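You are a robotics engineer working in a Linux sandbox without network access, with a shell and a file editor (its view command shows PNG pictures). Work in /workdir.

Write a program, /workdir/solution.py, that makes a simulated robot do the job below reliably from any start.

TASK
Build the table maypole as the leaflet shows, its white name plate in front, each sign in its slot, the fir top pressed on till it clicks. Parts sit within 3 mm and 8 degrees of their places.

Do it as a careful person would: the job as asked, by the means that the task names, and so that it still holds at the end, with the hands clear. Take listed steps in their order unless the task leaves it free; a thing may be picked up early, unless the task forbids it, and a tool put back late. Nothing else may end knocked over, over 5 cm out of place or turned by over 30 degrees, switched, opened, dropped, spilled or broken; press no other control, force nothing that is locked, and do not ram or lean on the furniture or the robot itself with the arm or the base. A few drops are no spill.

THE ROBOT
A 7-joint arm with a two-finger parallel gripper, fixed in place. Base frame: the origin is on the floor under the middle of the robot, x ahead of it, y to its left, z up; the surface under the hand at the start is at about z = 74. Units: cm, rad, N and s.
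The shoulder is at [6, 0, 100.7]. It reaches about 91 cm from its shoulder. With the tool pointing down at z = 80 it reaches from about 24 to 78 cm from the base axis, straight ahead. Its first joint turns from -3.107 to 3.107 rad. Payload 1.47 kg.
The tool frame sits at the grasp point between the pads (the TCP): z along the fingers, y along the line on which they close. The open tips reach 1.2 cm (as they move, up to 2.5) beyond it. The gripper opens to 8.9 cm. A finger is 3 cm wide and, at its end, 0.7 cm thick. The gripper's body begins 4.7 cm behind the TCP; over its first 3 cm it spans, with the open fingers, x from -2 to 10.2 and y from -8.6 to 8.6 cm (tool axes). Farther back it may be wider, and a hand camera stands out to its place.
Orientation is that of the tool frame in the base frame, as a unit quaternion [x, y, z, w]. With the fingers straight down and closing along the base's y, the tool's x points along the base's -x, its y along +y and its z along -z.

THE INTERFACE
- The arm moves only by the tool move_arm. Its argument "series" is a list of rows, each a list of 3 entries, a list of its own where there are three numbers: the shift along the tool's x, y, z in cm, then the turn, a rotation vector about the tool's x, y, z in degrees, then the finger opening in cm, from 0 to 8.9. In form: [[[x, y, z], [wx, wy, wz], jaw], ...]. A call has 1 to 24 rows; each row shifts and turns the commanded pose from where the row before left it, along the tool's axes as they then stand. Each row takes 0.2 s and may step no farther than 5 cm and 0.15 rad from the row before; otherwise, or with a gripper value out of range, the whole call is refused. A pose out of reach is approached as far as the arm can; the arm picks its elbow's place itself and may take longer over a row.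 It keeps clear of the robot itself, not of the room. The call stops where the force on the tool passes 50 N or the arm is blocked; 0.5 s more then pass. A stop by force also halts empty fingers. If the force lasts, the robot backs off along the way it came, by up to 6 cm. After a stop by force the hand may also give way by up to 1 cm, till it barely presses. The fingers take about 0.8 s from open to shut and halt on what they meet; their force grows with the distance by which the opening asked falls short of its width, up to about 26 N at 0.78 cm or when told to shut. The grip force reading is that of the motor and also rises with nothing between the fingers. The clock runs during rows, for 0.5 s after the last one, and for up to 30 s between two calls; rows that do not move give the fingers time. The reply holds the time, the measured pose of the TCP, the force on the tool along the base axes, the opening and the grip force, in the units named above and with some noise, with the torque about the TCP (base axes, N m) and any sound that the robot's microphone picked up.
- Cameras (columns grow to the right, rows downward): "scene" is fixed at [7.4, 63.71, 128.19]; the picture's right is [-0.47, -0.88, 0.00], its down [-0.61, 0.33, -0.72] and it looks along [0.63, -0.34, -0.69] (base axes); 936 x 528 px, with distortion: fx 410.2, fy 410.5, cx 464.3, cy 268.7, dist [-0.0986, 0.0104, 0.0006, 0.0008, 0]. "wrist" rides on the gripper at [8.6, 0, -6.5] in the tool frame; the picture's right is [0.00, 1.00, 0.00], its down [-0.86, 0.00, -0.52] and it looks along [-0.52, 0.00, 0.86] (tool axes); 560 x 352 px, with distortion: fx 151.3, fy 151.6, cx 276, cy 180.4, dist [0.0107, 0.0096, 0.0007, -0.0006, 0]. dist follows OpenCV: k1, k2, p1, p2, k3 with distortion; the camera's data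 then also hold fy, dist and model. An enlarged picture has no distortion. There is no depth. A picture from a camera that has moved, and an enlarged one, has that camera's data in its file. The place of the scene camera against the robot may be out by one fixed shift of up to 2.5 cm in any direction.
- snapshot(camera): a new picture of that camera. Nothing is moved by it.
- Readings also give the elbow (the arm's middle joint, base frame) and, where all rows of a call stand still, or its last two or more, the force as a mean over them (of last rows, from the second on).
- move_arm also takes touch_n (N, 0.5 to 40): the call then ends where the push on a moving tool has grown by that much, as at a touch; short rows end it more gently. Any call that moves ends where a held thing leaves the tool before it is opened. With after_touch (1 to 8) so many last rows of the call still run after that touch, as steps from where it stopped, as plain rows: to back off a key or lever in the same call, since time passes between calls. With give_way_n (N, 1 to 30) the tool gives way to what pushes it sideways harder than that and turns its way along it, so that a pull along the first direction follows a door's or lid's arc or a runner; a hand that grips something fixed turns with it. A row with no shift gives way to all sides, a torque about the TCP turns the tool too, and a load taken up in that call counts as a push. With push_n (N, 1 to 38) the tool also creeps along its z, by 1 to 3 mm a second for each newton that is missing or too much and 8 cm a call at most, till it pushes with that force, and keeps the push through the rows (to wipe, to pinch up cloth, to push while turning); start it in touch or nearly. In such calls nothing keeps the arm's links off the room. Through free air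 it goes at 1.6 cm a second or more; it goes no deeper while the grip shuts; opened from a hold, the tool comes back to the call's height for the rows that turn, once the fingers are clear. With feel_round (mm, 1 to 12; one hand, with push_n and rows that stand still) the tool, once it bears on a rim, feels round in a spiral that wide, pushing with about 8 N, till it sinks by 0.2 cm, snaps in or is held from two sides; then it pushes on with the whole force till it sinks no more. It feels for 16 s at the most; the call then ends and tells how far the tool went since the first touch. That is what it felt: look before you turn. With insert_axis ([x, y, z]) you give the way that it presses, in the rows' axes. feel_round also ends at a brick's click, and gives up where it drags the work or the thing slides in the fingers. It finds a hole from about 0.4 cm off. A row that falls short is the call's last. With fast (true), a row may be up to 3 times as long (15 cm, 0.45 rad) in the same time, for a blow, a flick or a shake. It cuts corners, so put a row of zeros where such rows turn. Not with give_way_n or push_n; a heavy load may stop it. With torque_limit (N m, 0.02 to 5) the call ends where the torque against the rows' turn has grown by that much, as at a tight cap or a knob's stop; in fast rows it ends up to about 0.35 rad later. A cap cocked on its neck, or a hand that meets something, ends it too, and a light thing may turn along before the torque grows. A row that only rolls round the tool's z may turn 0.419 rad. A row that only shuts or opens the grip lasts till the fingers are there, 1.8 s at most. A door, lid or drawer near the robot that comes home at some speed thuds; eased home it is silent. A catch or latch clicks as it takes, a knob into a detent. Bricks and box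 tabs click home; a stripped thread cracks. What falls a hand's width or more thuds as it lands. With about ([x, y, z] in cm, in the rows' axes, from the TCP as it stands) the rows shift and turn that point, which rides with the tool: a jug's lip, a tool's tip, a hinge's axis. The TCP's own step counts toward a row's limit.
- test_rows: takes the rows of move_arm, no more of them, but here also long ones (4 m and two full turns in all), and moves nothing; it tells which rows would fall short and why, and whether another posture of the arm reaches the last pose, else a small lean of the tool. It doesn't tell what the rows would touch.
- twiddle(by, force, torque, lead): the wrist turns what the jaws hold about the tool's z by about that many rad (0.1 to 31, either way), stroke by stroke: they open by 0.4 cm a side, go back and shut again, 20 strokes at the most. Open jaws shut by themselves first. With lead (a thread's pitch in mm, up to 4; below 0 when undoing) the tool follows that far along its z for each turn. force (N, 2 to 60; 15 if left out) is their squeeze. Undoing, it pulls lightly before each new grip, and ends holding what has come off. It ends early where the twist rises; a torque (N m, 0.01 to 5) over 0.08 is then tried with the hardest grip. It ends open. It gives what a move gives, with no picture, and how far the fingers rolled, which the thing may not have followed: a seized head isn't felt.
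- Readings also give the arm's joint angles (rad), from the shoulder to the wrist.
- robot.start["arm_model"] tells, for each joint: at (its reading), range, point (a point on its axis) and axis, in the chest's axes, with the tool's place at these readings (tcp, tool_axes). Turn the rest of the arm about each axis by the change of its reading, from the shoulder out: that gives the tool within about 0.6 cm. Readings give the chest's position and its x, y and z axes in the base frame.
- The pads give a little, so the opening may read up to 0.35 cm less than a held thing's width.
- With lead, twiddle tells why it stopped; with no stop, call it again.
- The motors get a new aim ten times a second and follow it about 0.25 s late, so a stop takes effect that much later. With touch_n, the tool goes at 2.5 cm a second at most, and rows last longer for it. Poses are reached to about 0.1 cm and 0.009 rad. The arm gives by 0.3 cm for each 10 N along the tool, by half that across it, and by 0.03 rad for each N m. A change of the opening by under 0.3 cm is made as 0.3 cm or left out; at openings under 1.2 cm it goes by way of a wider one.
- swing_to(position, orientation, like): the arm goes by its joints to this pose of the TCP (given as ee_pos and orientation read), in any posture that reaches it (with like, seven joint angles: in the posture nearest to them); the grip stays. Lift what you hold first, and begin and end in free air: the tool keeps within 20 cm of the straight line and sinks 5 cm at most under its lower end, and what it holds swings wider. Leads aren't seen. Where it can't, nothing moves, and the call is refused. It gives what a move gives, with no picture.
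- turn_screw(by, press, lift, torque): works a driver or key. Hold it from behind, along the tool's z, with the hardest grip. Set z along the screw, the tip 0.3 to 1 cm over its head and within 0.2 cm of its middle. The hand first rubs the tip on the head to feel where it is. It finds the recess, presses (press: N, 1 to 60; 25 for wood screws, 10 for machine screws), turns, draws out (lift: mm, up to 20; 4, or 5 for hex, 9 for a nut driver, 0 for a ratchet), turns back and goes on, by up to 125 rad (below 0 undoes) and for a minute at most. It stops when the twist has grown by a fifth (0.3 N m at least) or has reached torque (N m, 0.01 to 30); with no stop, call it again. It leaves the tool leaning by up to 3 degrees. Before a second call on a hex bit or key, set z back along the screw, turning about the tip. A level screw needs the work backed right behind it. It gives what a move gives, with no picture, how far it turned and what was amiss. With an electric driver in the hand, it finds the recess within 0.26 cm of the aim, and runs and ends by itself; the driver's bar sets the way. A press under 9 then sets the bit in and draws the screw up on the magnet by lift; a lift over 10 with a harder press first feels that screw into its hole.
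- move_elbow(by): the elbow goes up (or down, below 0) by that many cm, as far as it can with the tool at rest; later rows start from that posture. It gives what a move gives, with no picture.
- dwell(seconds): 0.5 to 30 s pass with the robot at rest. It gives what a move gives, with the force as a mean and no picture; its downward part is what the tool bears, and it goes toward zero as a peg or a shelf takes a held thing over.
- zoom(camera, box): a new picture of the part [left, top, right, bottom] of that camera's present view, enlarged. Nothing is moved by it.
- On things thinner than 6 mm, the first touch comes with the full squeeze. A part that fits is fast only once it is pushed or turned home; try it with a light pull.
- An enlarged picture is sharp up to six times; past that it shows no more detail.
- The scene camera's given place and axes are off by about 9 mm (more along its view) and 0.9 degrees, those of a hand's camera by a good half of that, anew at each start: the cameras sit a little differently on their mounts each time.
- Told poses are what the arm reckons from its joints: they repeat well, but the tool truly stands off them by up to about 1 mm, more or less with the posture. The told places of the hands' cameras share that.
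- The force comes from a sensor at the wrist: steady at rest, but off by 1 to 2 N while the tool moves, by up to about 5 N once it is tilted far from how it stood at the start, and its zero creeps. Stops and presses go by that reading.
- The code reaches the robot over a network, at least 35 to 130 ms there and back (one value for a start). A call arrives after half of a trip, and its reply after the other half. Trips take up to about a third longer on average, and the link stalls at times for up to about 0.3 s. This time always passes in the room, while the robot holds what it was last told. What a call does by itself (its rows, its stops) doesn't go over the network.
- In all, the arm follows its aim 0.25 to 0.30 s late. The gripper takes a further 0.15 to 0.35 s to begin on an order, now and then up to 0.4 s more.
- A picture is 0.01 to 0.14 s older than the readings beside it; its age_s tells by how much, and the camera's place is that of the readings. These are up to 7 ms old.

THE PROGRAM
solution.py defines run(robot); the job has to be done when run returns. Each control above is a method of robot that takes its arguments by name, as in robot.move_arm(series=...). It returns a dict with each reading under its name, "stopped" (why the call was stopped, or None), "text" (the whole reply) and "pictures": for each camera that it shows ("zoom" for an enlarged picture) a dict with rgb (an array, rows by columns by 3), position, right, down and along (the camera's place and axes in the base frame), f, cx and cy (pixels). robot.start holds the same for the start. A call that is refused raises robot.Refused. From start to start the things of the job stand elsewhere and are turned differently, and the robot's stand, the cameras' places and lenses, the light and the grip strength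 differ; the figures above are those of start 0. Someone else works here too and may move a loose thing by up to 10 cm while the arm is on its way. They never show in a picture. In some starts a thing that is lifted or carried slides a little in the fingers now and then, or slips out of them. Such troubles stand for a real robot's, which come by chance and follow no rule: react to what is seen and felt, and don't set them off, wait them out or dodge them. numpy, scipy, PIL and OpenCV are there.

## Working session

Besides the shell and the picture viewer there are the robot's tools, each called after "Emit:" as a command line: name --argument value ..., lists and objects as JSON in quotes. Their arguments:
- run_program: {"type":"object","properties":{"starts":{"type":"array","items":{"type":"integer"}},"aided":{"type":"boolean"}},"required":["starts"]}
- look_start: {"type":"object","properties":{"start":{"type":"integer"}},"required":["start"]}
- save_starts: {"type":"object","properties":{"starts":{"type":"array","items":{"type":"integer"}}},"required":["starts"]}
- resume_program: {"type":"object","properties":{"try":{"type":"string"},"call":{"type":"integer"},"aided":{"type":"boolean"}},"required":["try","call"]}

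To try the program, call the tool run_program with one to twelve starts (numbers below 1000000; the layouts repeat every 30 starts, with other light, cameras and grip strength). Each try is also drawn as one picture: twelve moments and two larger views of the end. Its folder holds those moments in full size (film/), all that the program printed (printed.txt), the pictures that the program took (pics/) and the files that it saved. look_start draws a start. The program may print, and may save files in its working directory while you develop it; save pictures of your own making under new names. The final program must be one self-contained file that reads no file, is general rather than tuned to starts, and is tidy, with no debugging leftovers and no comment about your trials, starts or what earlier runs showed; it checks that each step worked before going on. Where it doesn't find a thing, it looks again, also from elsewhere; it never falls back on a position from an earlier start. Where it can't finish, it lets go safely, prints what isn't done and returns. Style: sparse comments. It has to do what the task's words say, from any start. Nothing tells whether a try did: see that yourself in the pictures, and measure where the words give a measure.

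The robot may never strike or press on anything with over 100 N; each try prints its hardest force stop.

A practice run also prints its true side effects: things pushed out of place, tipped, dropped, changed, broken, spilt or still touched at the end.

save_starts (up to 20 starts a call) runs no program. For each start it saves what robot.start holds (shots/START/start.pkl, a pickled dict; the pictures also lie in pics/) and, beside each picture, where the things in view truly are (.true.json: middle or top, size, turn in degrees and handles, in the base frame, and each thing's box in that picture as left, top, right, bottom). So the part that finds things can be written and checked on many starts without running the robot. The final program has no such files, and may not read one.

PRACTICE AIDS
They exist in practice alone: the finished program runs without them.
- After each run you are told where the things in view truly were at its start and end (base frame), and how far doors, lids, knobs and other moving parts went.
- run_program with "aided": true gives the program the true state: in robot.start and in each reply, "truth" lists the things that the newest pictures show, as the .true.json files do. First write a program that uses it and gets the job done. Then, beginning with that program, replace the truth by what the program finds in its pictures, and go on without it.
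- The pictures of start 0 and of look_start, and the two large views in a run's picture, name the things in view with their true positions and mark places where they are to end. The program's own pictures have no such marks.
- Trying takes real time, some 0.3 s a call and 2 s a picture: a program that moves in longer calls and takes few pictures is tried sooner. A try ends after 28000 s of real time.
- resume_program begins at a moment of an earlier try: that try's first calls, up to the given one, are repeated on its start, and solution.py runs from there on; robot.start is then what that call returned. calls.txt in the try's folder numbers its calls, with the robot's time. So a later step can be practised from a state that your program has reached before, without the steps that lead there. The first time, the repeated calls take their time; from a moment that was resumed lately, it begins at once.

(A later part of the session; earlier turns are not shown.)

View /workdir/dev/m0.png

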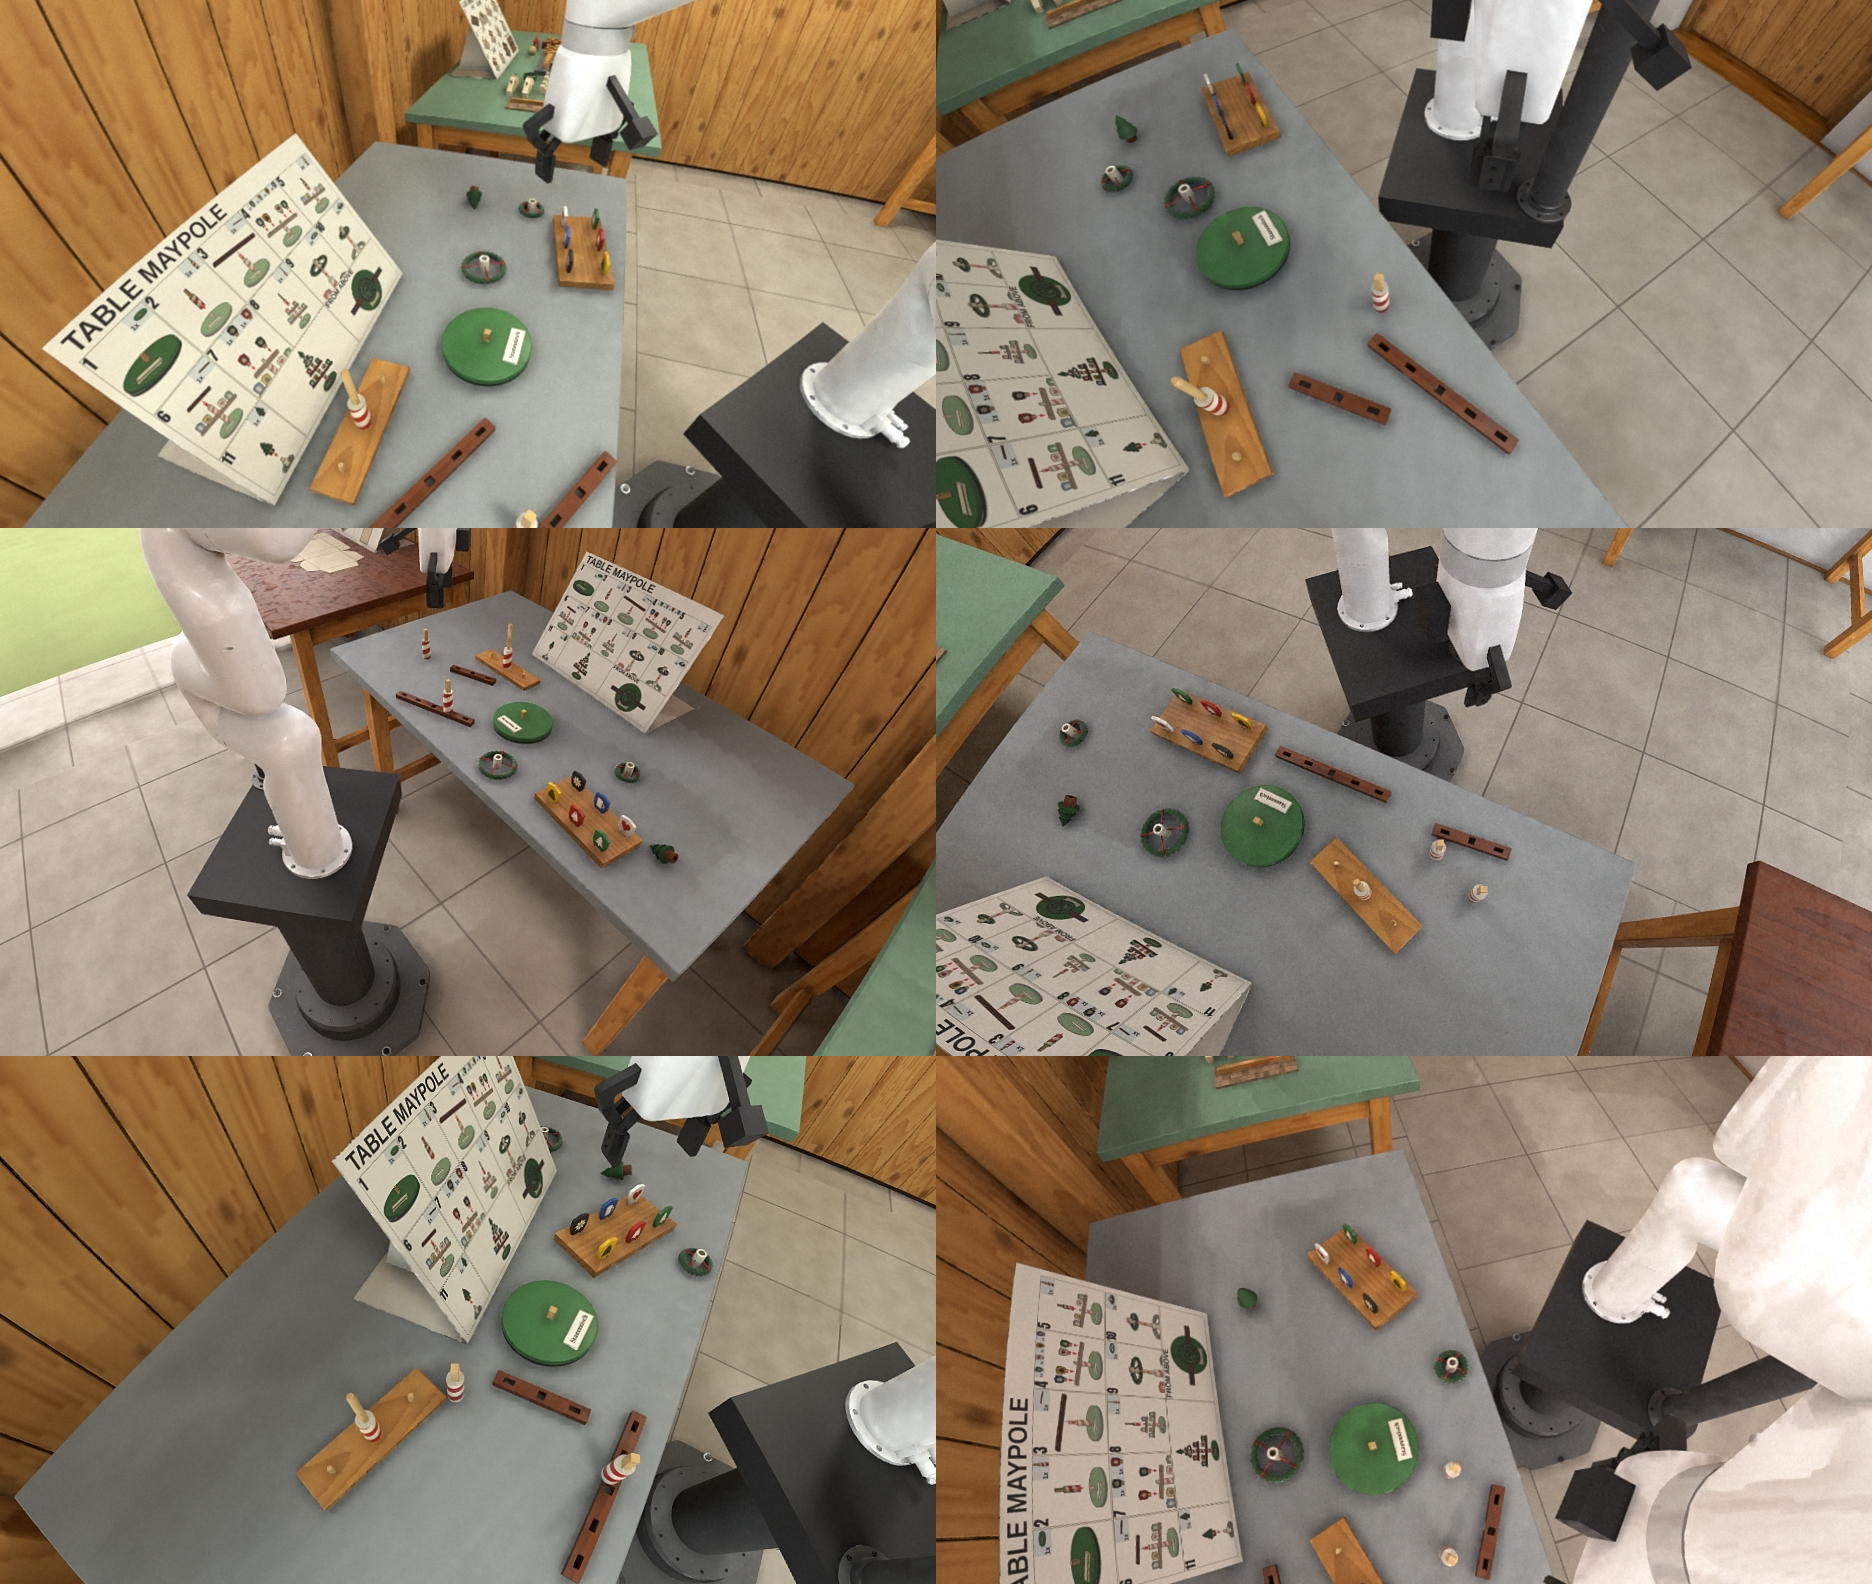

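View /workdir/dev/m1.png

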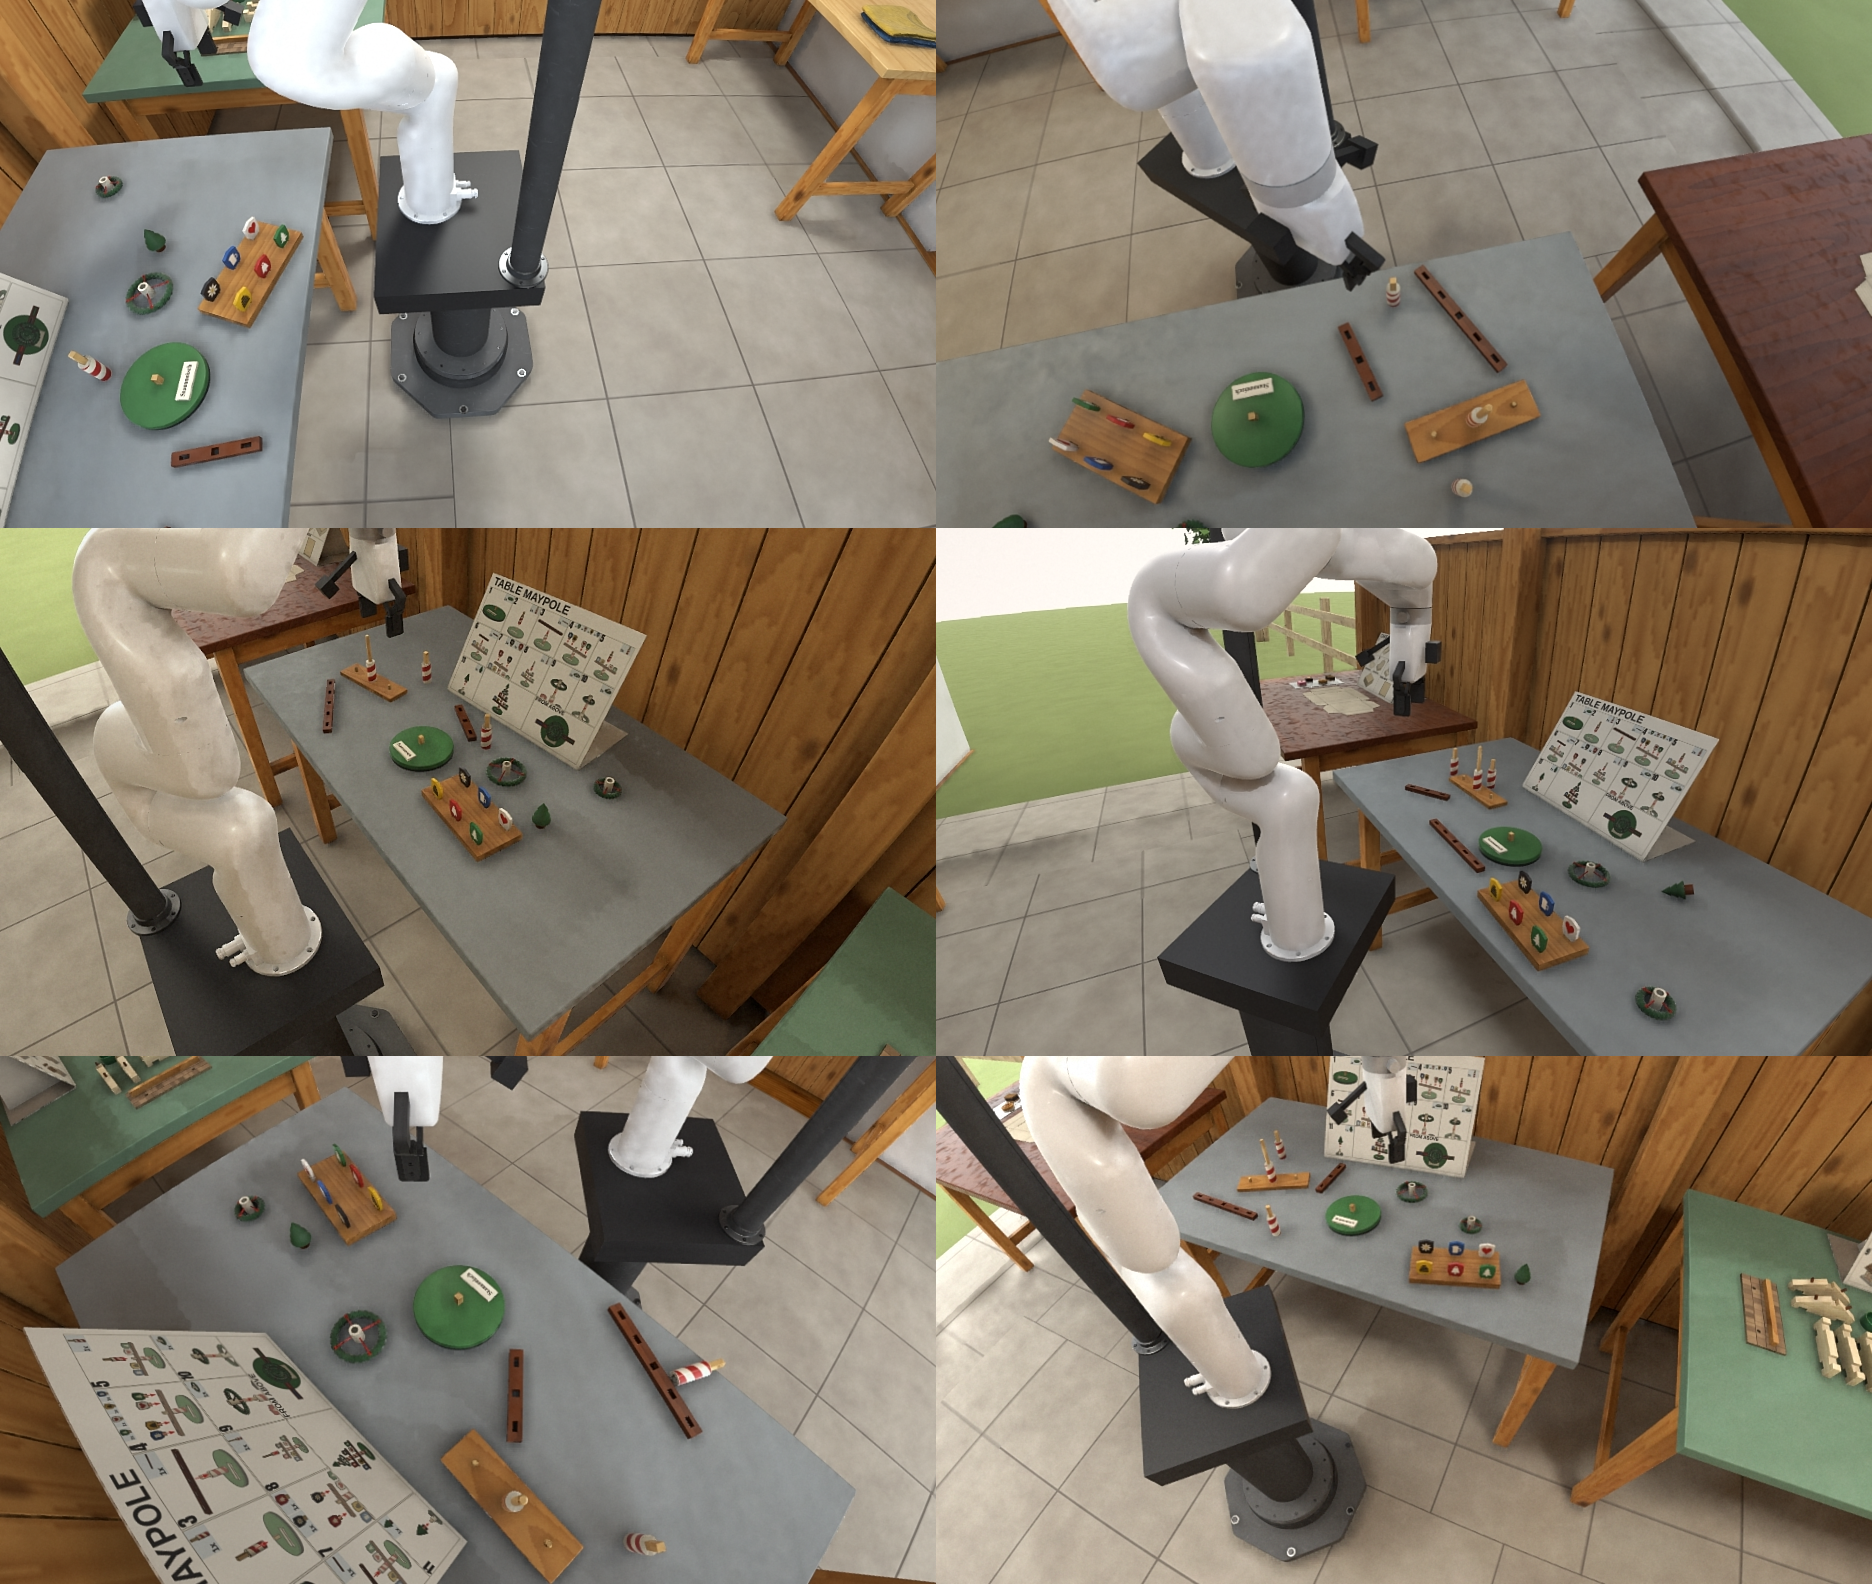

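```bash
cd /workdir; cat > solution.py <<'E'
import pickle
def run(robot):
    out=[]
    for cam,box in [('scene',[520,10,740,220]),('scene',[570,30,670,110]),('scene',[630,50,730,130]),('scene',[540,70,640,150]),('scene',[600,100,700,200]),('wrist',[200,100,360,260]),('wrist',[0,0,560,352])]:
        r=robot.zoom(camera=cam,box=box)
        print(r['text'], r.keys())
        for c,p in r['pictures'].items(): print(c,{a:(b if a!='rgb' else b.shape) for a,b in p.items()})
    print(r.get('truth'))
    r=robot.snapshot(camera='wrist'); print(r['text'], r.keys())
    r=robot.move_arm(series=[[[0,0,0],[0,0,0],5]]); print(r['text'], r.keys(), r['pictures'].keys())
    r=robot.test_rows(series=[[[0,0,20],[0,0,0],5],[[-60,0,0],[0,0,0],5]]); print(r['text'], r.keys())
    r=robot.dwell(seconds=0.5); print(r['text'], r.keys())
    print([a for a in dir(robot) if not a.startswith('_')])
E
```

```text
(no output)
```

Emit:
run_program --starts '[2]' --aided true

```text
start 2: the program ran to its end; ended at 4 s after 11 calls; force stops 0; side effects: none; picture: runs/004_start2/film.png
truly, at the start (base frame, cm): striped pole section middle [23.1, 43.7, 79.4], turned 123.0 degrees; long cross arm middle [19.3, 44.9, 74.6], turned -24.0 degrees; striped pole section middle [12.8, 68.9, 78.2], turned 130.0 degrees; short cross arm middle [26.8, 61.1, 74.6], turned 157.0 degrees; striped pole tip middle [35.5, 65.6, 81.4], turned -44.0 degrees; blue stein sign middle [57.2, 16.5, 77.0], turned -51.0 degrees; yellow skep sign middle [48.0, 17.7, 77.0], turned -51.0 degrees; white heart sign middle [61.6, 11.3, 77.0], turned -51.0 degrees; green fir sign middle [56.6, 7.2, 77.0], turned -51.0 degrees; red bell sign middle [52.3, 12.4, 77.0], turned -51.0 degrees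; black flower sign middle [52.9, 21.8, 77.0], turned -51.0 degrees; large wreath middle [36.4, 27.2, 75.4], turned -149.0 degrees; small wreath middle [64.3, 29.2, 75.4], turned -70.0 degrees; little fir top middle [68.4, 8.0, 75.3], turned 140.0 degrees; maypole foot middle [41.0, 42.4, 76.1], turned -45.0 degrees; peg board middle [35.5, 65.6, 75.2], turned -44.0 degrees
truly, at the end (base frame, cm): striped pole section middle [23.1, 43.7, 79.4], turned 123.0 degrees; long cross arm middle [19.3, 44.9, 74.6], turned -24.0 degrees; striped pole section middle [12.8, 68.9, 78.2], turned 130.0 degrees; short cross arm middle [26.8, 61.1, 74.6], turned 157.0 degrees; striped pole tip middle [35.5, 65.6, 81.4], turned -44.0 degrees; blue stein sign middle [57.2, 16.5, 77.0], turned -51.0 degrees; yellow skep sign middle [48.0, 17.7, 77.0], turned -51.0 degrees; white heart sign middle [61.6, 11.3, 77.0], turned -51.0 degrees; green fir sign middle [56.6, 7.2, 77.0], turned -51.0 degrees; red bell sign middle [52.3, 12.4, 77.0], turned -51.0 degrees; black flower sign middle [52.9, 21.8, 77.0], turned -51.0 degrees; large wreath middle [36.4, 27.2, 75.4], turned -149.0 degrees; small wreath middle [64.3, 29.2, 75.4], turned -70.0 degrees; little fir top middle [68.4, 8.0, 75.3], turned 140.0 degrees; maypole foot middle [41.0, 42.4, 76.1], turned -45.0 degrees; peg board middle [35.5, 65.6, 75.2], turned -44.0 degrees
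entre': [52.3, 12.4, 77.0], 'size': [3.4, 0.6, 5.0], 'yaw': -51.0, 'tilt': 0, 'foot_top_z': [74.5, 79.5]}, {'name': 'black flower sign', 'centre': [52.9, 21.8, 77.0], 'size': [3.4, 0.6, 5.0], 'yaw': -51.0, 'tilt': 0, 'foot_top_z': [74.5, 79.5]}, {'name': 'large wreath', 'centre': [36.4, 27.2, 75.4], 'size': [8.4, 8.0, 2.8], 'yaw': -149.0, 'tilt': 0, 'foot_top_z': [74.0, 76.8]}, {'name': 'small wreath', 'centre': [64.3, 29.2, 75.4], 'size': [5.6, 5.3, 2.8], 'yaw': -70.0, 'tilt': 0, 'foot_top_z': [74.0, 76.8]}, {'name': 'little fir top', 'centre': [68.4, 8.0, 75.3], 'size': [3.6, 3.6, 5.7], 'yaw': 140.0, 'tilt': 113, 'foot_top_z': [72.4, 78.2]}, {'name': 'maypole foot', 'centre': [41.0, 42.4, 76.1], 'size': [14.0, 14.0, 4.2], 'yaw': -45.0, 'tilt': 0, 'foot_top_z': [74.0, 78.2]}, {'name': 'peg board', 'centre': [35.5, 65.6, 75.2], 'size': [20.0, 6.0, 2.4], 'yaw': -44.0, 'tilt': 0, 'foot_top_z': [74.0, 76.4]}]
taken dict_keys(['stopped', 'text', 'taken', 'truth', 'pictures'])
t: 2.4
ee_pos: [22.18, 41.07, 105.66]
orientation: [0.0, 1.0, 0.002, 0.001]
force: [0.0, 0.0, 0.1]
mean force: [-0.03, -0.02, 0.01]
torque: [0.01, -0.01, 0.0]
grip_width: 5.0
grip_force: 0.1
joint angles: [1.175, -0.133, 0.019, 1.929, 0.002, 1.342, -1.948]
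elbow: [6.4, 1.31, 130.42]
joints allow a turn about the tool's z of: [5.061, -1.047]
chest position: [-0.02, 0.0, 100.68]
chest axes: [[1.0, 0.0, 0.0], [0.0, 1.0, 0.0], [0.0, 0.0, 1.0]] dict_keys(['stopped', 'text', 't', 'ee_pos', 'orientation', 'force', 'mean force', 'torque', 'grip_width', 'grip_force', 'joint angles', 'elbow', "joints allow a turn about the tool's z of", 'chest position', 'chest axes', 'truth', 'pictures']) dict_keys([])
would fall short: row 2 (row 2: the arm is stretched; short by 17.2 cm and 0.0 rad; no clear posture reaches the last pose from here) dict_keys(['stopped', 'text', 'would fall short', 'truth', 'pictures'])
t: 3.6
ee_pos: [22.18, 41.07, 105.66]
orientation: [0.0, 1.0, 0.002, 0.001]
force: [0.2, 0.0, -0.1]
mean force: [-0.04, -0.01, 0.0]
torque: [0.0, 0.03, 0.0]
grip_width: 5.0
grip_force: 0.1
joint angles: [1.175, -0.133, 0.019, 1.929, 0.002, 1.342, -1.948]
elbow: [6.4, 1.31, 130.42]
chest position: [-0.02, 0.0, 100.68]
chest axes: [[1.0, 0.0, 0.0], [0.0, 1.0, 0.0], [0.0, 0.0, 1.0]] dict_keys(['stopped', 'text', 't', 'ee_pos', 'orientation', 'force', 'mean force', 'torque', 'grip_width', 'grip_force', 'joint angles', 'elbow', 'chest position', 'chest axes', 'truth', 'pictures'])
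['Refused', 'start']
```

```bash
cd /workdir; ls -R runs/004_start2 | head -60; cut -c1-600 runs/004_start2/printed.txt | head -16; cat runs/004_start2/calls.txt
```

```text
runs/004_start2:
calls.txt
film
film.png
pics
printed.txt
solution.py

runs/004_start2/film:
00_0s.png
01_0s.png
02_0s.png
03_0s.png
04_0s.png
05_0s.png
06_4s.png
07_4s.png
08_4s.png
09_4s.png
10_4s.png
11_4s.png

runs/004_start2/pics:
000_scene.json
000_scene.png
000_wrist.json
000_wrist.png
001_zoom.json
001_zoom.png
002_zoom.json
002_zoom.png
003_zoom.json
003_zoom.png
004_zoom.json
004_zoom.png
005_zoom.json
005_zoom.png
006_zoom.json
006_zoom.png
007_zoom.json
007_zoom.png
008_wrist.json
008_wrist.png
2.30 times; it has an f, cx and cy of its own dict_keys(['stopped', 'text', '2.30 times; it has an f, cx and cy of its own', 'truth', 'pictures'])
zoom {'position': array([ 39.66, -47.45, 144.05]), 'right': array([0.991, 0.134, 0.   ]), 'down': array([ 0.0978, -0.7236, -0.6833]), 'along': array([-0.0915,  0.6771, -0.7301]), 'f': 1088.1, 'cx': 64.0, 'cy': 637.9, 'age_s': 0.038, 'rgb': (526, 936, 3)}
5.93 times; it has an f, cx and cy of its own dict_keys(['stopped', 'text', '5.93 times; it has an f, cx and cy of its own', 'truth', 'pictures'])
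zoom {'position': array([ 39.66, -47.45, 144.05]), 'right': array([0.991, 0.134, 0.   ]), 'down': array([ 0.0978, -0.7236, -0.6833]), 'along': array([-0.0915,  0.6771, -0.7301]), 'f': 2800.5, 'cx': -488.4, 'cy': 1481.1, 'age_s': 0.045, 'rgb': (526, 936, 3)}
5.86 times; it has an f, cx and cy of its own dict_keys(['stopped', 'text', '5.86 times; it has an f, cx and cy of its own', 'truth', 'pictures'])
zoom {'position': array([ 39.66, -47.45, 144.05]), 'right': array([0.991, 0.134, 0.   ]), 'down': array([ 0.0978, -0.7236, -0.6833]), 'along': array([-0.0915,  0.6771, -0.7301]), 'f': 2770.2, 'cx': -850.4, 'cy': 1355.3, 'age_s': 0.032, 'rgb': (526, 936, 3)}
6.15 times; it has an f, cx and cy of its own dict_keys(['stopped', 'text', '6.15 times; it has an f, cx and cy of its own', 'truth', 'pictures'])
zoom {'position': array([ 39.66, -47.45, 144.05]), 'right': array([0.991, 0.134, 0.   ]), 'down': array([ 0.0978, -0.7236, -0.6833]), 'along': array([-0.0915,  0.6771, -0.7301]), 'f': 2905.2, 'cx': -323.9, 'cy': 1261.1, 'age_s': 0.028, 'rgb': (526, 936, 3)}
4.96 times; it has an f, cx and cy of its own dict_keys(['stopped', 'text', '4.96 times; it has an f, cx and cy of its own', 'truth', 'pictures'])
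zoom {'position': array([ 39.66, -47.45, 144.05]), 'right': array([0.991, 0.134, 0.   ]), 'down': array([ 0.0978, -0.7236, -0.6833]), 'along': array([-0.0915,  0.6771, -0.7301]), 'f': 2344.3, 'cx': -479.2, 'cy': 869.5, 'age_s': 0.015, 'rgb': (526, 936, 3)}
2.20 times; it has an f, cx and cy of its own dict_keys(['stopped', 'text', '2.20 times; it has an f, cx and cy of its own', 'truth', 'pictures'])
zoom {'position': array([ 13.44,  41.1 , 111.99]), 'right': array([6.0e-04, 1.0e+00, 2.7e-03]), 'down': array([ 0.8556, -0.0019,  0.5176]), 'along': array([ 0.5176,  0.0019, -0.8556]), 'f': 333.0, 'cx': 271.1, 'cy': 175.9, 'age_s': 0.024, 'rgb': (350, 560, 3)}
1.03 times; it has an f, cx and cy of its own dict_keys(['stopped', 'text', '1.03 times; it has an f, cx and cy of its own', 'truth', 'pictures'])
zoom {'position': array([ 13.44,  41.1 , 111.99]), 'right': array([6.0e-04, 1.0e+00, 2.7e-03]), 'down': array([ 0.8557, -0.0019,  0.5175]), 'along': array([ 0.5175,  0.002 , -0.8557]), 'f': 155.1, 'cx': 276.6, 'cy': 179.3, 'age_s': 0.034, 'rgb': (350, 560, 3)}
[{'name': 'striped pole section', 'centre': [23.1, 43.7, 79.4], 'size': [2.2, 2.2, 8.5], 'yaw': 123.0, 'tilt': 0, 'foot_top_z': [75.2, 83.7]}, {'name': 'long cross arm', 'centre': [19.3, 44.9, 74.6], 'size': [22.0, 2.0, 1.2], 'yaw': -24.0, 'tilt': 0, 'foot_top_z': [74.0, 75.2]}, {'name': 'striped pole section', 'centre': [12.8, 68.9, 78.2], 'size': [2.2, 2.2, 8.5], 'yaw': 130.0, 'tilt': 0, 'foot_top_z': [74.0, 82.5]}, {'name': 'short cross arm', 'centre': [26.8, 61.1, 74.6], 'size': [13.2, 2.0, 1.2], 'yaw': 157.0, 'tilt': 0, 'foot_top_z': [74.0, 75.2]}, {'name': 'striped pole tip', 'centre': [
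taken dict_keys(['stopped', 'text', 'taken', 'truth', 'pictures'])
1 0.1 s zoom
2 0.2 s zoom
3 0.3 s zoom
4 0.5 s zoom
5 0.6 s zoom
6 0.7 s zoom
7 0.8 s zoom
8 0.9 s snapshot
9 2.4 s move_arm
10 2.5 s test_rows
11 3.6 s dwell
```

```bash
cd /workdir; cat > dev/mont.py <<'E'
import sys,cv2,numpy as np
# mont.py out cols scale files...
out,cols,sc=sys.argv[1],int(sys.argv[2]),float(sys.argv[3])
ims=[]
for f in sys.argv[4:]:
    im=cv2.imread(f); im=cv2.resize(im,None,fx=sc,fy=sc,interpolation=cv2.INTER_AREA if sc<1 else cv2.INTER_CUBIC)
    cv2.putText(im,f.split('/')[-1][:-4],(3,12),0,0.4,(255,0,255),1)
    ims.append(im)
h=max(i.shape[0] for i in ims);w=max(i.shape[1] for i in ims)
rows=(len(ims)+cols-1)//cols
M=np.zeros((rows*h,cols*w,3),np.uint8)
for k,i in enumerate(ims): M[k//cols*h:k//cols*h+i.shape[0],k%cols*w:k%cols*w+i.shape[1]]=i
cv2.imwrite(out,M)
E
python3 dev/mont.py dev/a.png 2 1 runs/004_start2/pics/00[2-5]_zoom.png
```

```text
(no output)
```

View /workdir/dev/a.png

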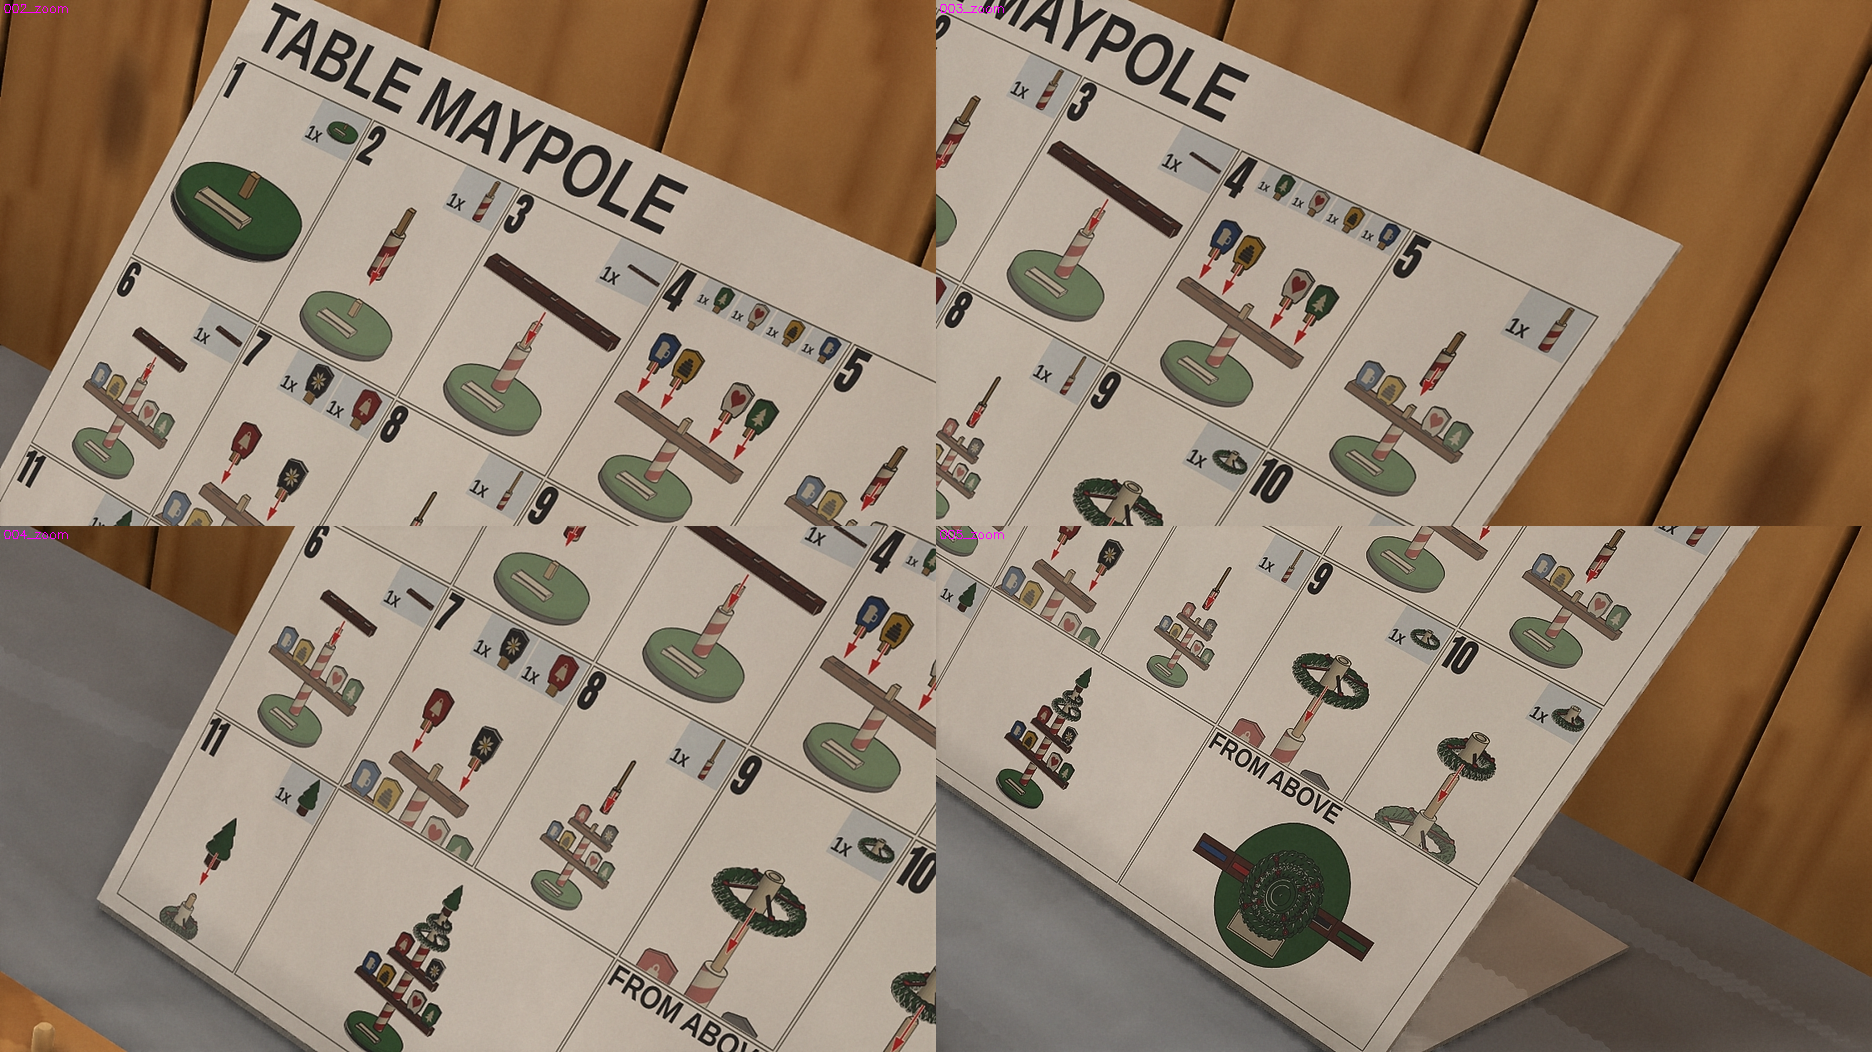

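View /workdir/runs/004_start2/film.png

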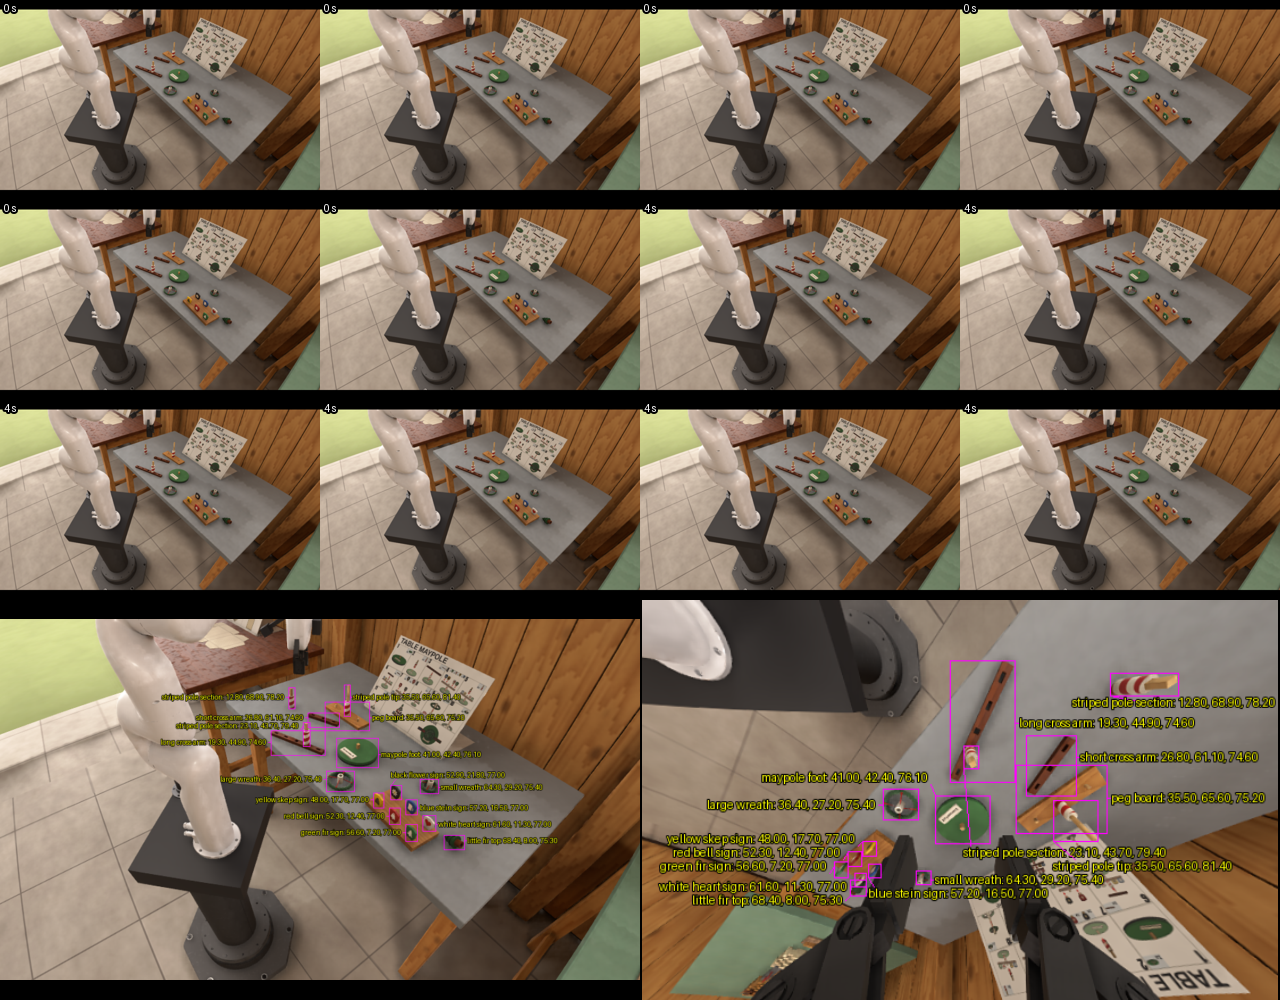

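```bash
cd /workdir; cat > dev/base0.py <<'E'
import numpy as np, cv2, pickle, time
from scipy.spatial.transform import Rotation as Rot
CAM_P=np.array([8.6,0,-6.5])
def tool_R(az,tilt=0.0):
    # tool x (camera side) towards azimuth az, fingers leaning towards az by tilt
    return Rot.from_euler('z',az).as_matrix()@Rot.from_euler('y',-tilt).as_matrix()@np.diag([1.,-1,-1])
class Arm:
    def __init__(s,robot):
        s.r=robot; s.take(robot.start); s.jaw=8.9; s.log=[]; s.truth={}
        s.w=robot.start['pictures']['wrist'] if 'wrist' in robot.start['pictures'] else robot.snapshot(camera='wrist')['pictures']['wrist']
        w=s.w; Rc=np.array([w['right'],w['down'],w['along']]).T
        s.cR=s.R.T@Rc; s.cp=s.R.T@(w['position']-s.p)
    def take(s,o):
        s.o=o; s.p=np.array(o['ee_pos']); s.R=Rot.from_quat(o['orientation']).as_matrix(); return o
    def goto(s,p,R=None,jaw=None,step=4.0,**kw):
        R=s.R if R is None else R
        if jaw is not None: s.jaw=jaw
        p=np.array(p,float); rv=Rot.from_matrix(s.R.T@R).as_rotvec()
        n=int(max(1,np.ceil(np.linalg.norm(p-s.p)/step),np.ceil(np.linalg.norm(rv)/0.14)))
        rows=[];Rk=s.R
        for k in range(n):
            rows.append([list(Rk.T@(p-s.p)/n),list(np.degrees(rv/n)),s.jaw]); Rk=Rk@Rot.from_rotvec(rv/n).as_matrix()
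        for k in range(0,n,24):
            o=s.take(s.r.move_arm(series=rows[k:k+24],**kw))
            if o['stopped']: break
        print('goto',np.round(p,1),'err',np.round(s.p-p,2),np.round(Rot.from_matrix(s.R@R.T).as_rotvec(),3),o['stopped'],o['joint angles'],o['t'])
        return o
    def swing(s,p,R,like=None):
        kw={} if like is None else dict(like=list(like))
        o=s.take(s.r.swing_to(position=list(p),orientation=list(Rot.from_matrix(R).as_quat()),**kw))
        print('swing',np.round(s.p-p,2),o['stopped'],o['joint angles'],o['t'])
    def snap(s,tag,cam='wrist'):
        o=s.r.snapshot(camera=cam); s.keep(tag,o,cam); return o
    def keep(s,tag,o,cam):
        pic={k:v for k,v in o['pictures'][cam].items() if k!='rgb'}
        s.log.append(dict(tag=tag,n=len(s.log)+1,cam=cam,pic=pic,p=s.p,R=s.R,q=s.o['joint angles'],w=s.o['grip_width'],truth=o.get('truth')))
    def zoom_at(s,tag,X,mag):
        c=s.cR.T@(s.R.T@(np.array(X)-s.p)-s.cp); w=s.w
        u=w['cx']+w['f']*c[0]/c[2]; v=w['cy']+w['f']*c[1]/c[2]
        a,b=280/mag,176/mag
        u=np.clip(u,a,560-a); v=np.clip(v,b,352-b)
        o=s.r.zoom(camera='wrist',box=[u-a,v-b,u+a,v+b]); s.keep(tag,o,'zoom'); return o
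    def save(s): pickle.dump(s.log,open('log.pkl','wb'))
E
cat dev/base0.py > solution.py; cat >> solution.py <<'E'
def run(robot):
    a=Arm(robot); print(a.cp,a.cR)
    T={}
    for t in robot.start['truth']: T.setdefault(t['name'],[]).append(t)
    t0=time.time()
    def az(p): return np.arctan2(p[1],p[0]-6)
    f=np.array(T['maypole foot'][0]['centre'])
    a.swing([f[0],f[1],100],tool_R(az(f)),[az(f),0,0,1.9,0,1.2,0])
    a.snap('over')
    for jaw in (8.9,6,4,2.2,0):
        a.goto(a.p,a.R,jaw); a.snap('jaw'); a.zoom_at('jawz',a.p,2.5)
    a.goto(a.p,a.R,8.9)
    for name in ['maypole foot','striped pole section','long cross arm','short cross arm','striped pole tip','large wreath','small wreath','little fir top','red bell sign']:
        for t in T[name]:
            c=np.array(t['centre']); top=t['foot_top_z'][1]
            for d in (0,1.3,-1.3):
                R=tool_R(az(c)+d)
                if d==0: a.goto([c[0],c[1],96],R)
                a.goto([c[0],c[1],max(top+3,86 if 'arm' in name else 0)],R)
                a.zoom_at(name,c,{'maypole foot':2,'long cross arm':2,'short cross arm':2.5,'striped pole tip':3}.get(name,4.5))
            a.goto([c[0],c[1],96])
    a.save(); print(time.time()-t0)
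E
```

```text
(no output)
```

Emit:
run_program --starts '[2]' --aided true

```text
start 2: the program ran to its end; ended at 143 s after 98 calls; force stops 0; side effects: none; picture: runs/005_start2/film.png
truly, at the start (base frame, cm): striped pole section middle [23.1, 43.7, 79.4], turned 123.0 degrees; long cross arm middle [19.3, 44.9, 74.6], turned -24.0 degrees; striped pole section middle [12.8, 68.9, 78.2], turned 130.0 degrees; short cross arm middle [26.8, 61.1, 74.6], turned 157.0 degrees; striped pole tip middle [35.5, 65.6, 81.4], turned -44.0 degrees; blue stein sign middle [57.2, 16.5, 77.0], turned -51.0 degrees; yellow skep sign middle [48.0, 17.7, 77.0], turned -51.0 degrees; white heart sign middle [61.6, 11.3, 77.0], turned -51.0 degrees; green fir sign middle [56.6, 7.2, 77.0], turned -51.0 degrees; red bell sign middle [52.3, 12.4, 77.0], turned -51.0 degrees; black flower sign middle [52.9, 21.8, 77.0], turned -51.0 degrees; large wreath middle [36.4, 27.2, 75.4], turned -149.0 degrees; small wreath middle [64.3, 29.2, 75.4], turned -70.0 degrees; little fir top middle [68.4, 8.0, 75.3], turned 140.0 degrees; maypole foot middle [41.0, 42.4, 76.1], turned -45.0 degrees; peg board middle [35.5, 65.6, 75.2], turned -44.0 degrees
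truly, at the end (base frame, cm): striped pole section middle [23.1, 43.7, 79.4], turned 123.0 degrees; long cross arm middle [19.3, 44.9, 74.6], turned -24.0 degrees; striped pole section middle [12.8, 68.9, 78.2], turned 130.0 degrees; short cross arm middle [26.8, 61.1, 74.6], turned 157.0 degrees; striped pole tip middle [35.5, 65.6, 81.4], turned -44.0 degrees; blue stein sign middle [57.2, 16.5, 77.0], turned -51.0 degrees; yellow skep sign middle [48.0, 17.7, 77.0], turned -51.0 degrees; white heart sign middle [61.6, 11.3, 77.0], turned -51.0 degrees; green fir sign middle [56.6, 7.2, 77.0], turned -51.0 degrees; red bell sign middle [52.3, 12.4, 77.0], turned -51.0 degrees; black flower sign middle [52.9, 21.8, 77.0], turned -51.0 degrees; large wreath middle [36.4, 27.2, 75.4], turned -149.0 degrees; small wreath middle [64.3, 29.2, 75.4], turned -70.0 degrees; little fir top middle [68.4, 8.0, 75.3], turned 140.0 degrees; sign holder middle [54.8, 14.5, 74.8], turned -51.0 degrees; maypole foot middle [41.0, 42.4, 76.1], turned -45.0 degrees
3, 0.016] 91.0
goto [36.4 27.2 79.8] err [ 0.01  0.   -0.05] [-0.004  0.    -0.004] None [0.834, 0.11, -0.103, 2.468, 0.016, 0.567, -0.005] 92.7
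goto [36.4 27.2 79.8] err [0.01 0.02 0.04] [0.    0.    0.002] None [0.716, 0.105, 0.016, 2.471, -0.005, 0.564, -1.297] 95.5
goto [36.4 27.2 79.8] err [0.02 0.01 0.07] [ 0.002  0.001 -0.002] None [0.969, 0.106, -0.236, 2.471, 0.054, 0.565, 1.26] 100.1
goto [36.4 27.2 96. ] err [-0.06  0.02  0.09] [ 0.002 -0.001 -0.   ] None [0.941, -0.204, -0.201, 2.274, -0.042, 1.065, 1.337] 101.9
goto [64.3 29.2 96. ] err [ 0.03 -0.05  0.07] [-0.005 -0.005  0.002] None [0.632, 0.693, -0.276, 1.101, 0.171, 1.37, -0.084] 104.2
goto [64.3 29.2 79.8] err [-0.15  0.03 -0.13] [-0.001  0.004 -0.002] None [0.646, 0.827, -0.258, 1.349, 0.229, 0.995, -0.12] 106.0
goto [64.3 29.2 79.8] err [0.1  0.02 0.04] [ 0.005 -0.007  0.002] None [0.456, 0.806, 0.01, 1.358, -0.007, 0.97, -1.299] 108.9
goto [64.3 29.2 79.8] err [-0.05 -0.03  0.04] [ 0.001  0.002 -0.005] None [0.799, 0.874, -0.492, 1.337, 0.436, 1.037, 1.073] 113.5
goto [64.3 29.2 96. ] err [ 0.03  0.07 -0.11] [-0.001  0.003  0.003] None [0.759, 0.742, -0.515, 1.079, 0.347, 1.405, 1.14] 115.3
goto [68.4  8.  96. ] err [-0.05  0.07  0.06] [-0.002  0.002  0.003] None [0.424, 0.609, -0.438, 1.267, 0.251, 1.321, -0.138] 117.4
goto [68.4  8.  81.2] err [ 0.12 -0.08  0.1 ] [-0.002 -0.002 -0.009] None [0.436, 0.752, -0.414, 1.477, 0.333, 0.981, -0.183] 119.6
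goto [68.4  8.  81.2] err [-0.04 -0.02  0.05] [ 0.004 -0.002  0.003] None [0.232, 0.705, -0.138, 1.494, 0.113, 0.948, -1.37] 122.6
goto [68.4  8.  81.2] err [-0.03  0.02 -0.03] [-0.002  0.004 -0.002] None [0.59, 0.819, -0.635, 1.464, 0.525, 1.037, 1.009] 127.1
goto [68.4  8.  96. ] err [-0.01 -0.02 -0.01] [ 0.002 -0.001  0.003] None [0.595, 0.681, -0.723, 1.258, 0.438, 1.361, 1.066] 128.7
goto [52.3 12.4 96. ] err [0.02 0.02 0.14] [-0.001 -0.004  0.001] None [0.812, 0.044, -0.559, 2.016, 0.024, 1.086, -0.021] 131.6
goto [52.3 12.4 82.5] err [-0.12 -0.1  -0.1 ] [-0.003  0.004  0.001] None [0.801, 0.281, -0.552, 2.183, 0.216, 0.735, -0.157] 133.1
goto [52.3 12.4 82.5] err [0.01 0.09 0.03] [ 0.     0.    -0.002] None [0.59, 0.253, -0.333, 2.183, 0.124, 0.723, -1.386] 135.8
goto [52.3 12.4 82.5] err [0.05 0.01 0.01] [ 0.004 -0.005 -0.004] None [0.984, 0.319, -0.742, 2.182, 0.325, 0.744, 1.068] 140.4
goto [52.3 12.4 96. ] err [ 0.09  0.04 -0.04] [0.    0.004 0.004] None [1.051, 0.061, -0.805, 2.014, 0.054, 1.086, 1.258] 142.8
103.36688375473022
```

```bash
cd /workdir; ls runs/005_start2; head -4 runs/005_start2/printed.txt; P=runs/005_start2/pics; python3 dev/mont.py dev/a.png 3 1 $P/001*png $P/002*png $P/005*png $P/008*png $P/009*png $P/011*png $P/01[2-7]*png; python3 dev/mont.py dev/b.png 3 1 $P/02[12458]*png $P/03[013679]*png $P/040*png
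```

```text
calls.txt
film
film.png
log.pkl
pics
printed.txt
solution.py
[ 8.72732274  0.06535451 -6.34725661] [[-4.01399193e-04 -8.56733291e-01 -5.15787565e-01]
 [ 1.00000280e+00  2.66581267e-04 -1.32486968e-03]
 [ 1.30080700e-03 -5.15790634e-01  8.56734838e-01]]
swing [ 0.05  0.01 -0.07] None [0.913, 0.257, -0.038, 1.623, 0.012, 1.265, -0.007] 3.0[ WARN:0@0.007] global loadsave.cpp:275 findDecoder imread_('runs/005_start2/pics/001*png'): can't open/read file: check file path/integrity
Traceback (most recent call last):
  File "/workdir/dev/mont.py", line 6, in <module>
    im=cv2.imread(f); im=cv2.resize(im,None,fx=sc,fy=sc,interpolation=cv2.INTER_AREA if sc<1 else cv2.INTER_CUBIC)
                         ~~~~~~~~~~^^^^^^^^^^^^^^^^^^^^^^^^^^^^^^^^^^^^^^^^^^^^^^^^^^^^^^^^^^^^^^^^^^^^^^^^^^^^^^^
cv2.error: OpenCV(4.12.0) /io/opencv/modules/imgproc/src/resize.cpp:4208: error: (-215:Assertion failed) !ssize.empty() in function 'resize'

[ WARN:0@0.024] global loadsave.cpp:275 findDecoder imread_('runs/005_start2/pics/040*png'): can't open/read file: check file path/integrity
Traceback (most recent call last):
  File "/workdir/dev/mont.py", line 6, in <module>
    im=cv2.imread(f); im=cv2.resize(im,None,fx=sc,fy=sc,interpolation=cv2.INTER_AREA if sc<1 else cv2.INTER_CUBIC)
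                         ~~~~~~~~~~^^^^^^^^^^^^^^^^^^^^^^^^^^^^^^^^^^^^^^^^^^^^^^^^^^^^^^^^^^^^^^^^^^^^^^^^^^^^^^^
cv2.error: OpenCV(4.12.0) /io/opencv/modules/imgproc/src/resize.cpp:4208: error: (-215:Assertion failed) !ssize.empty() in function 'resize'
```

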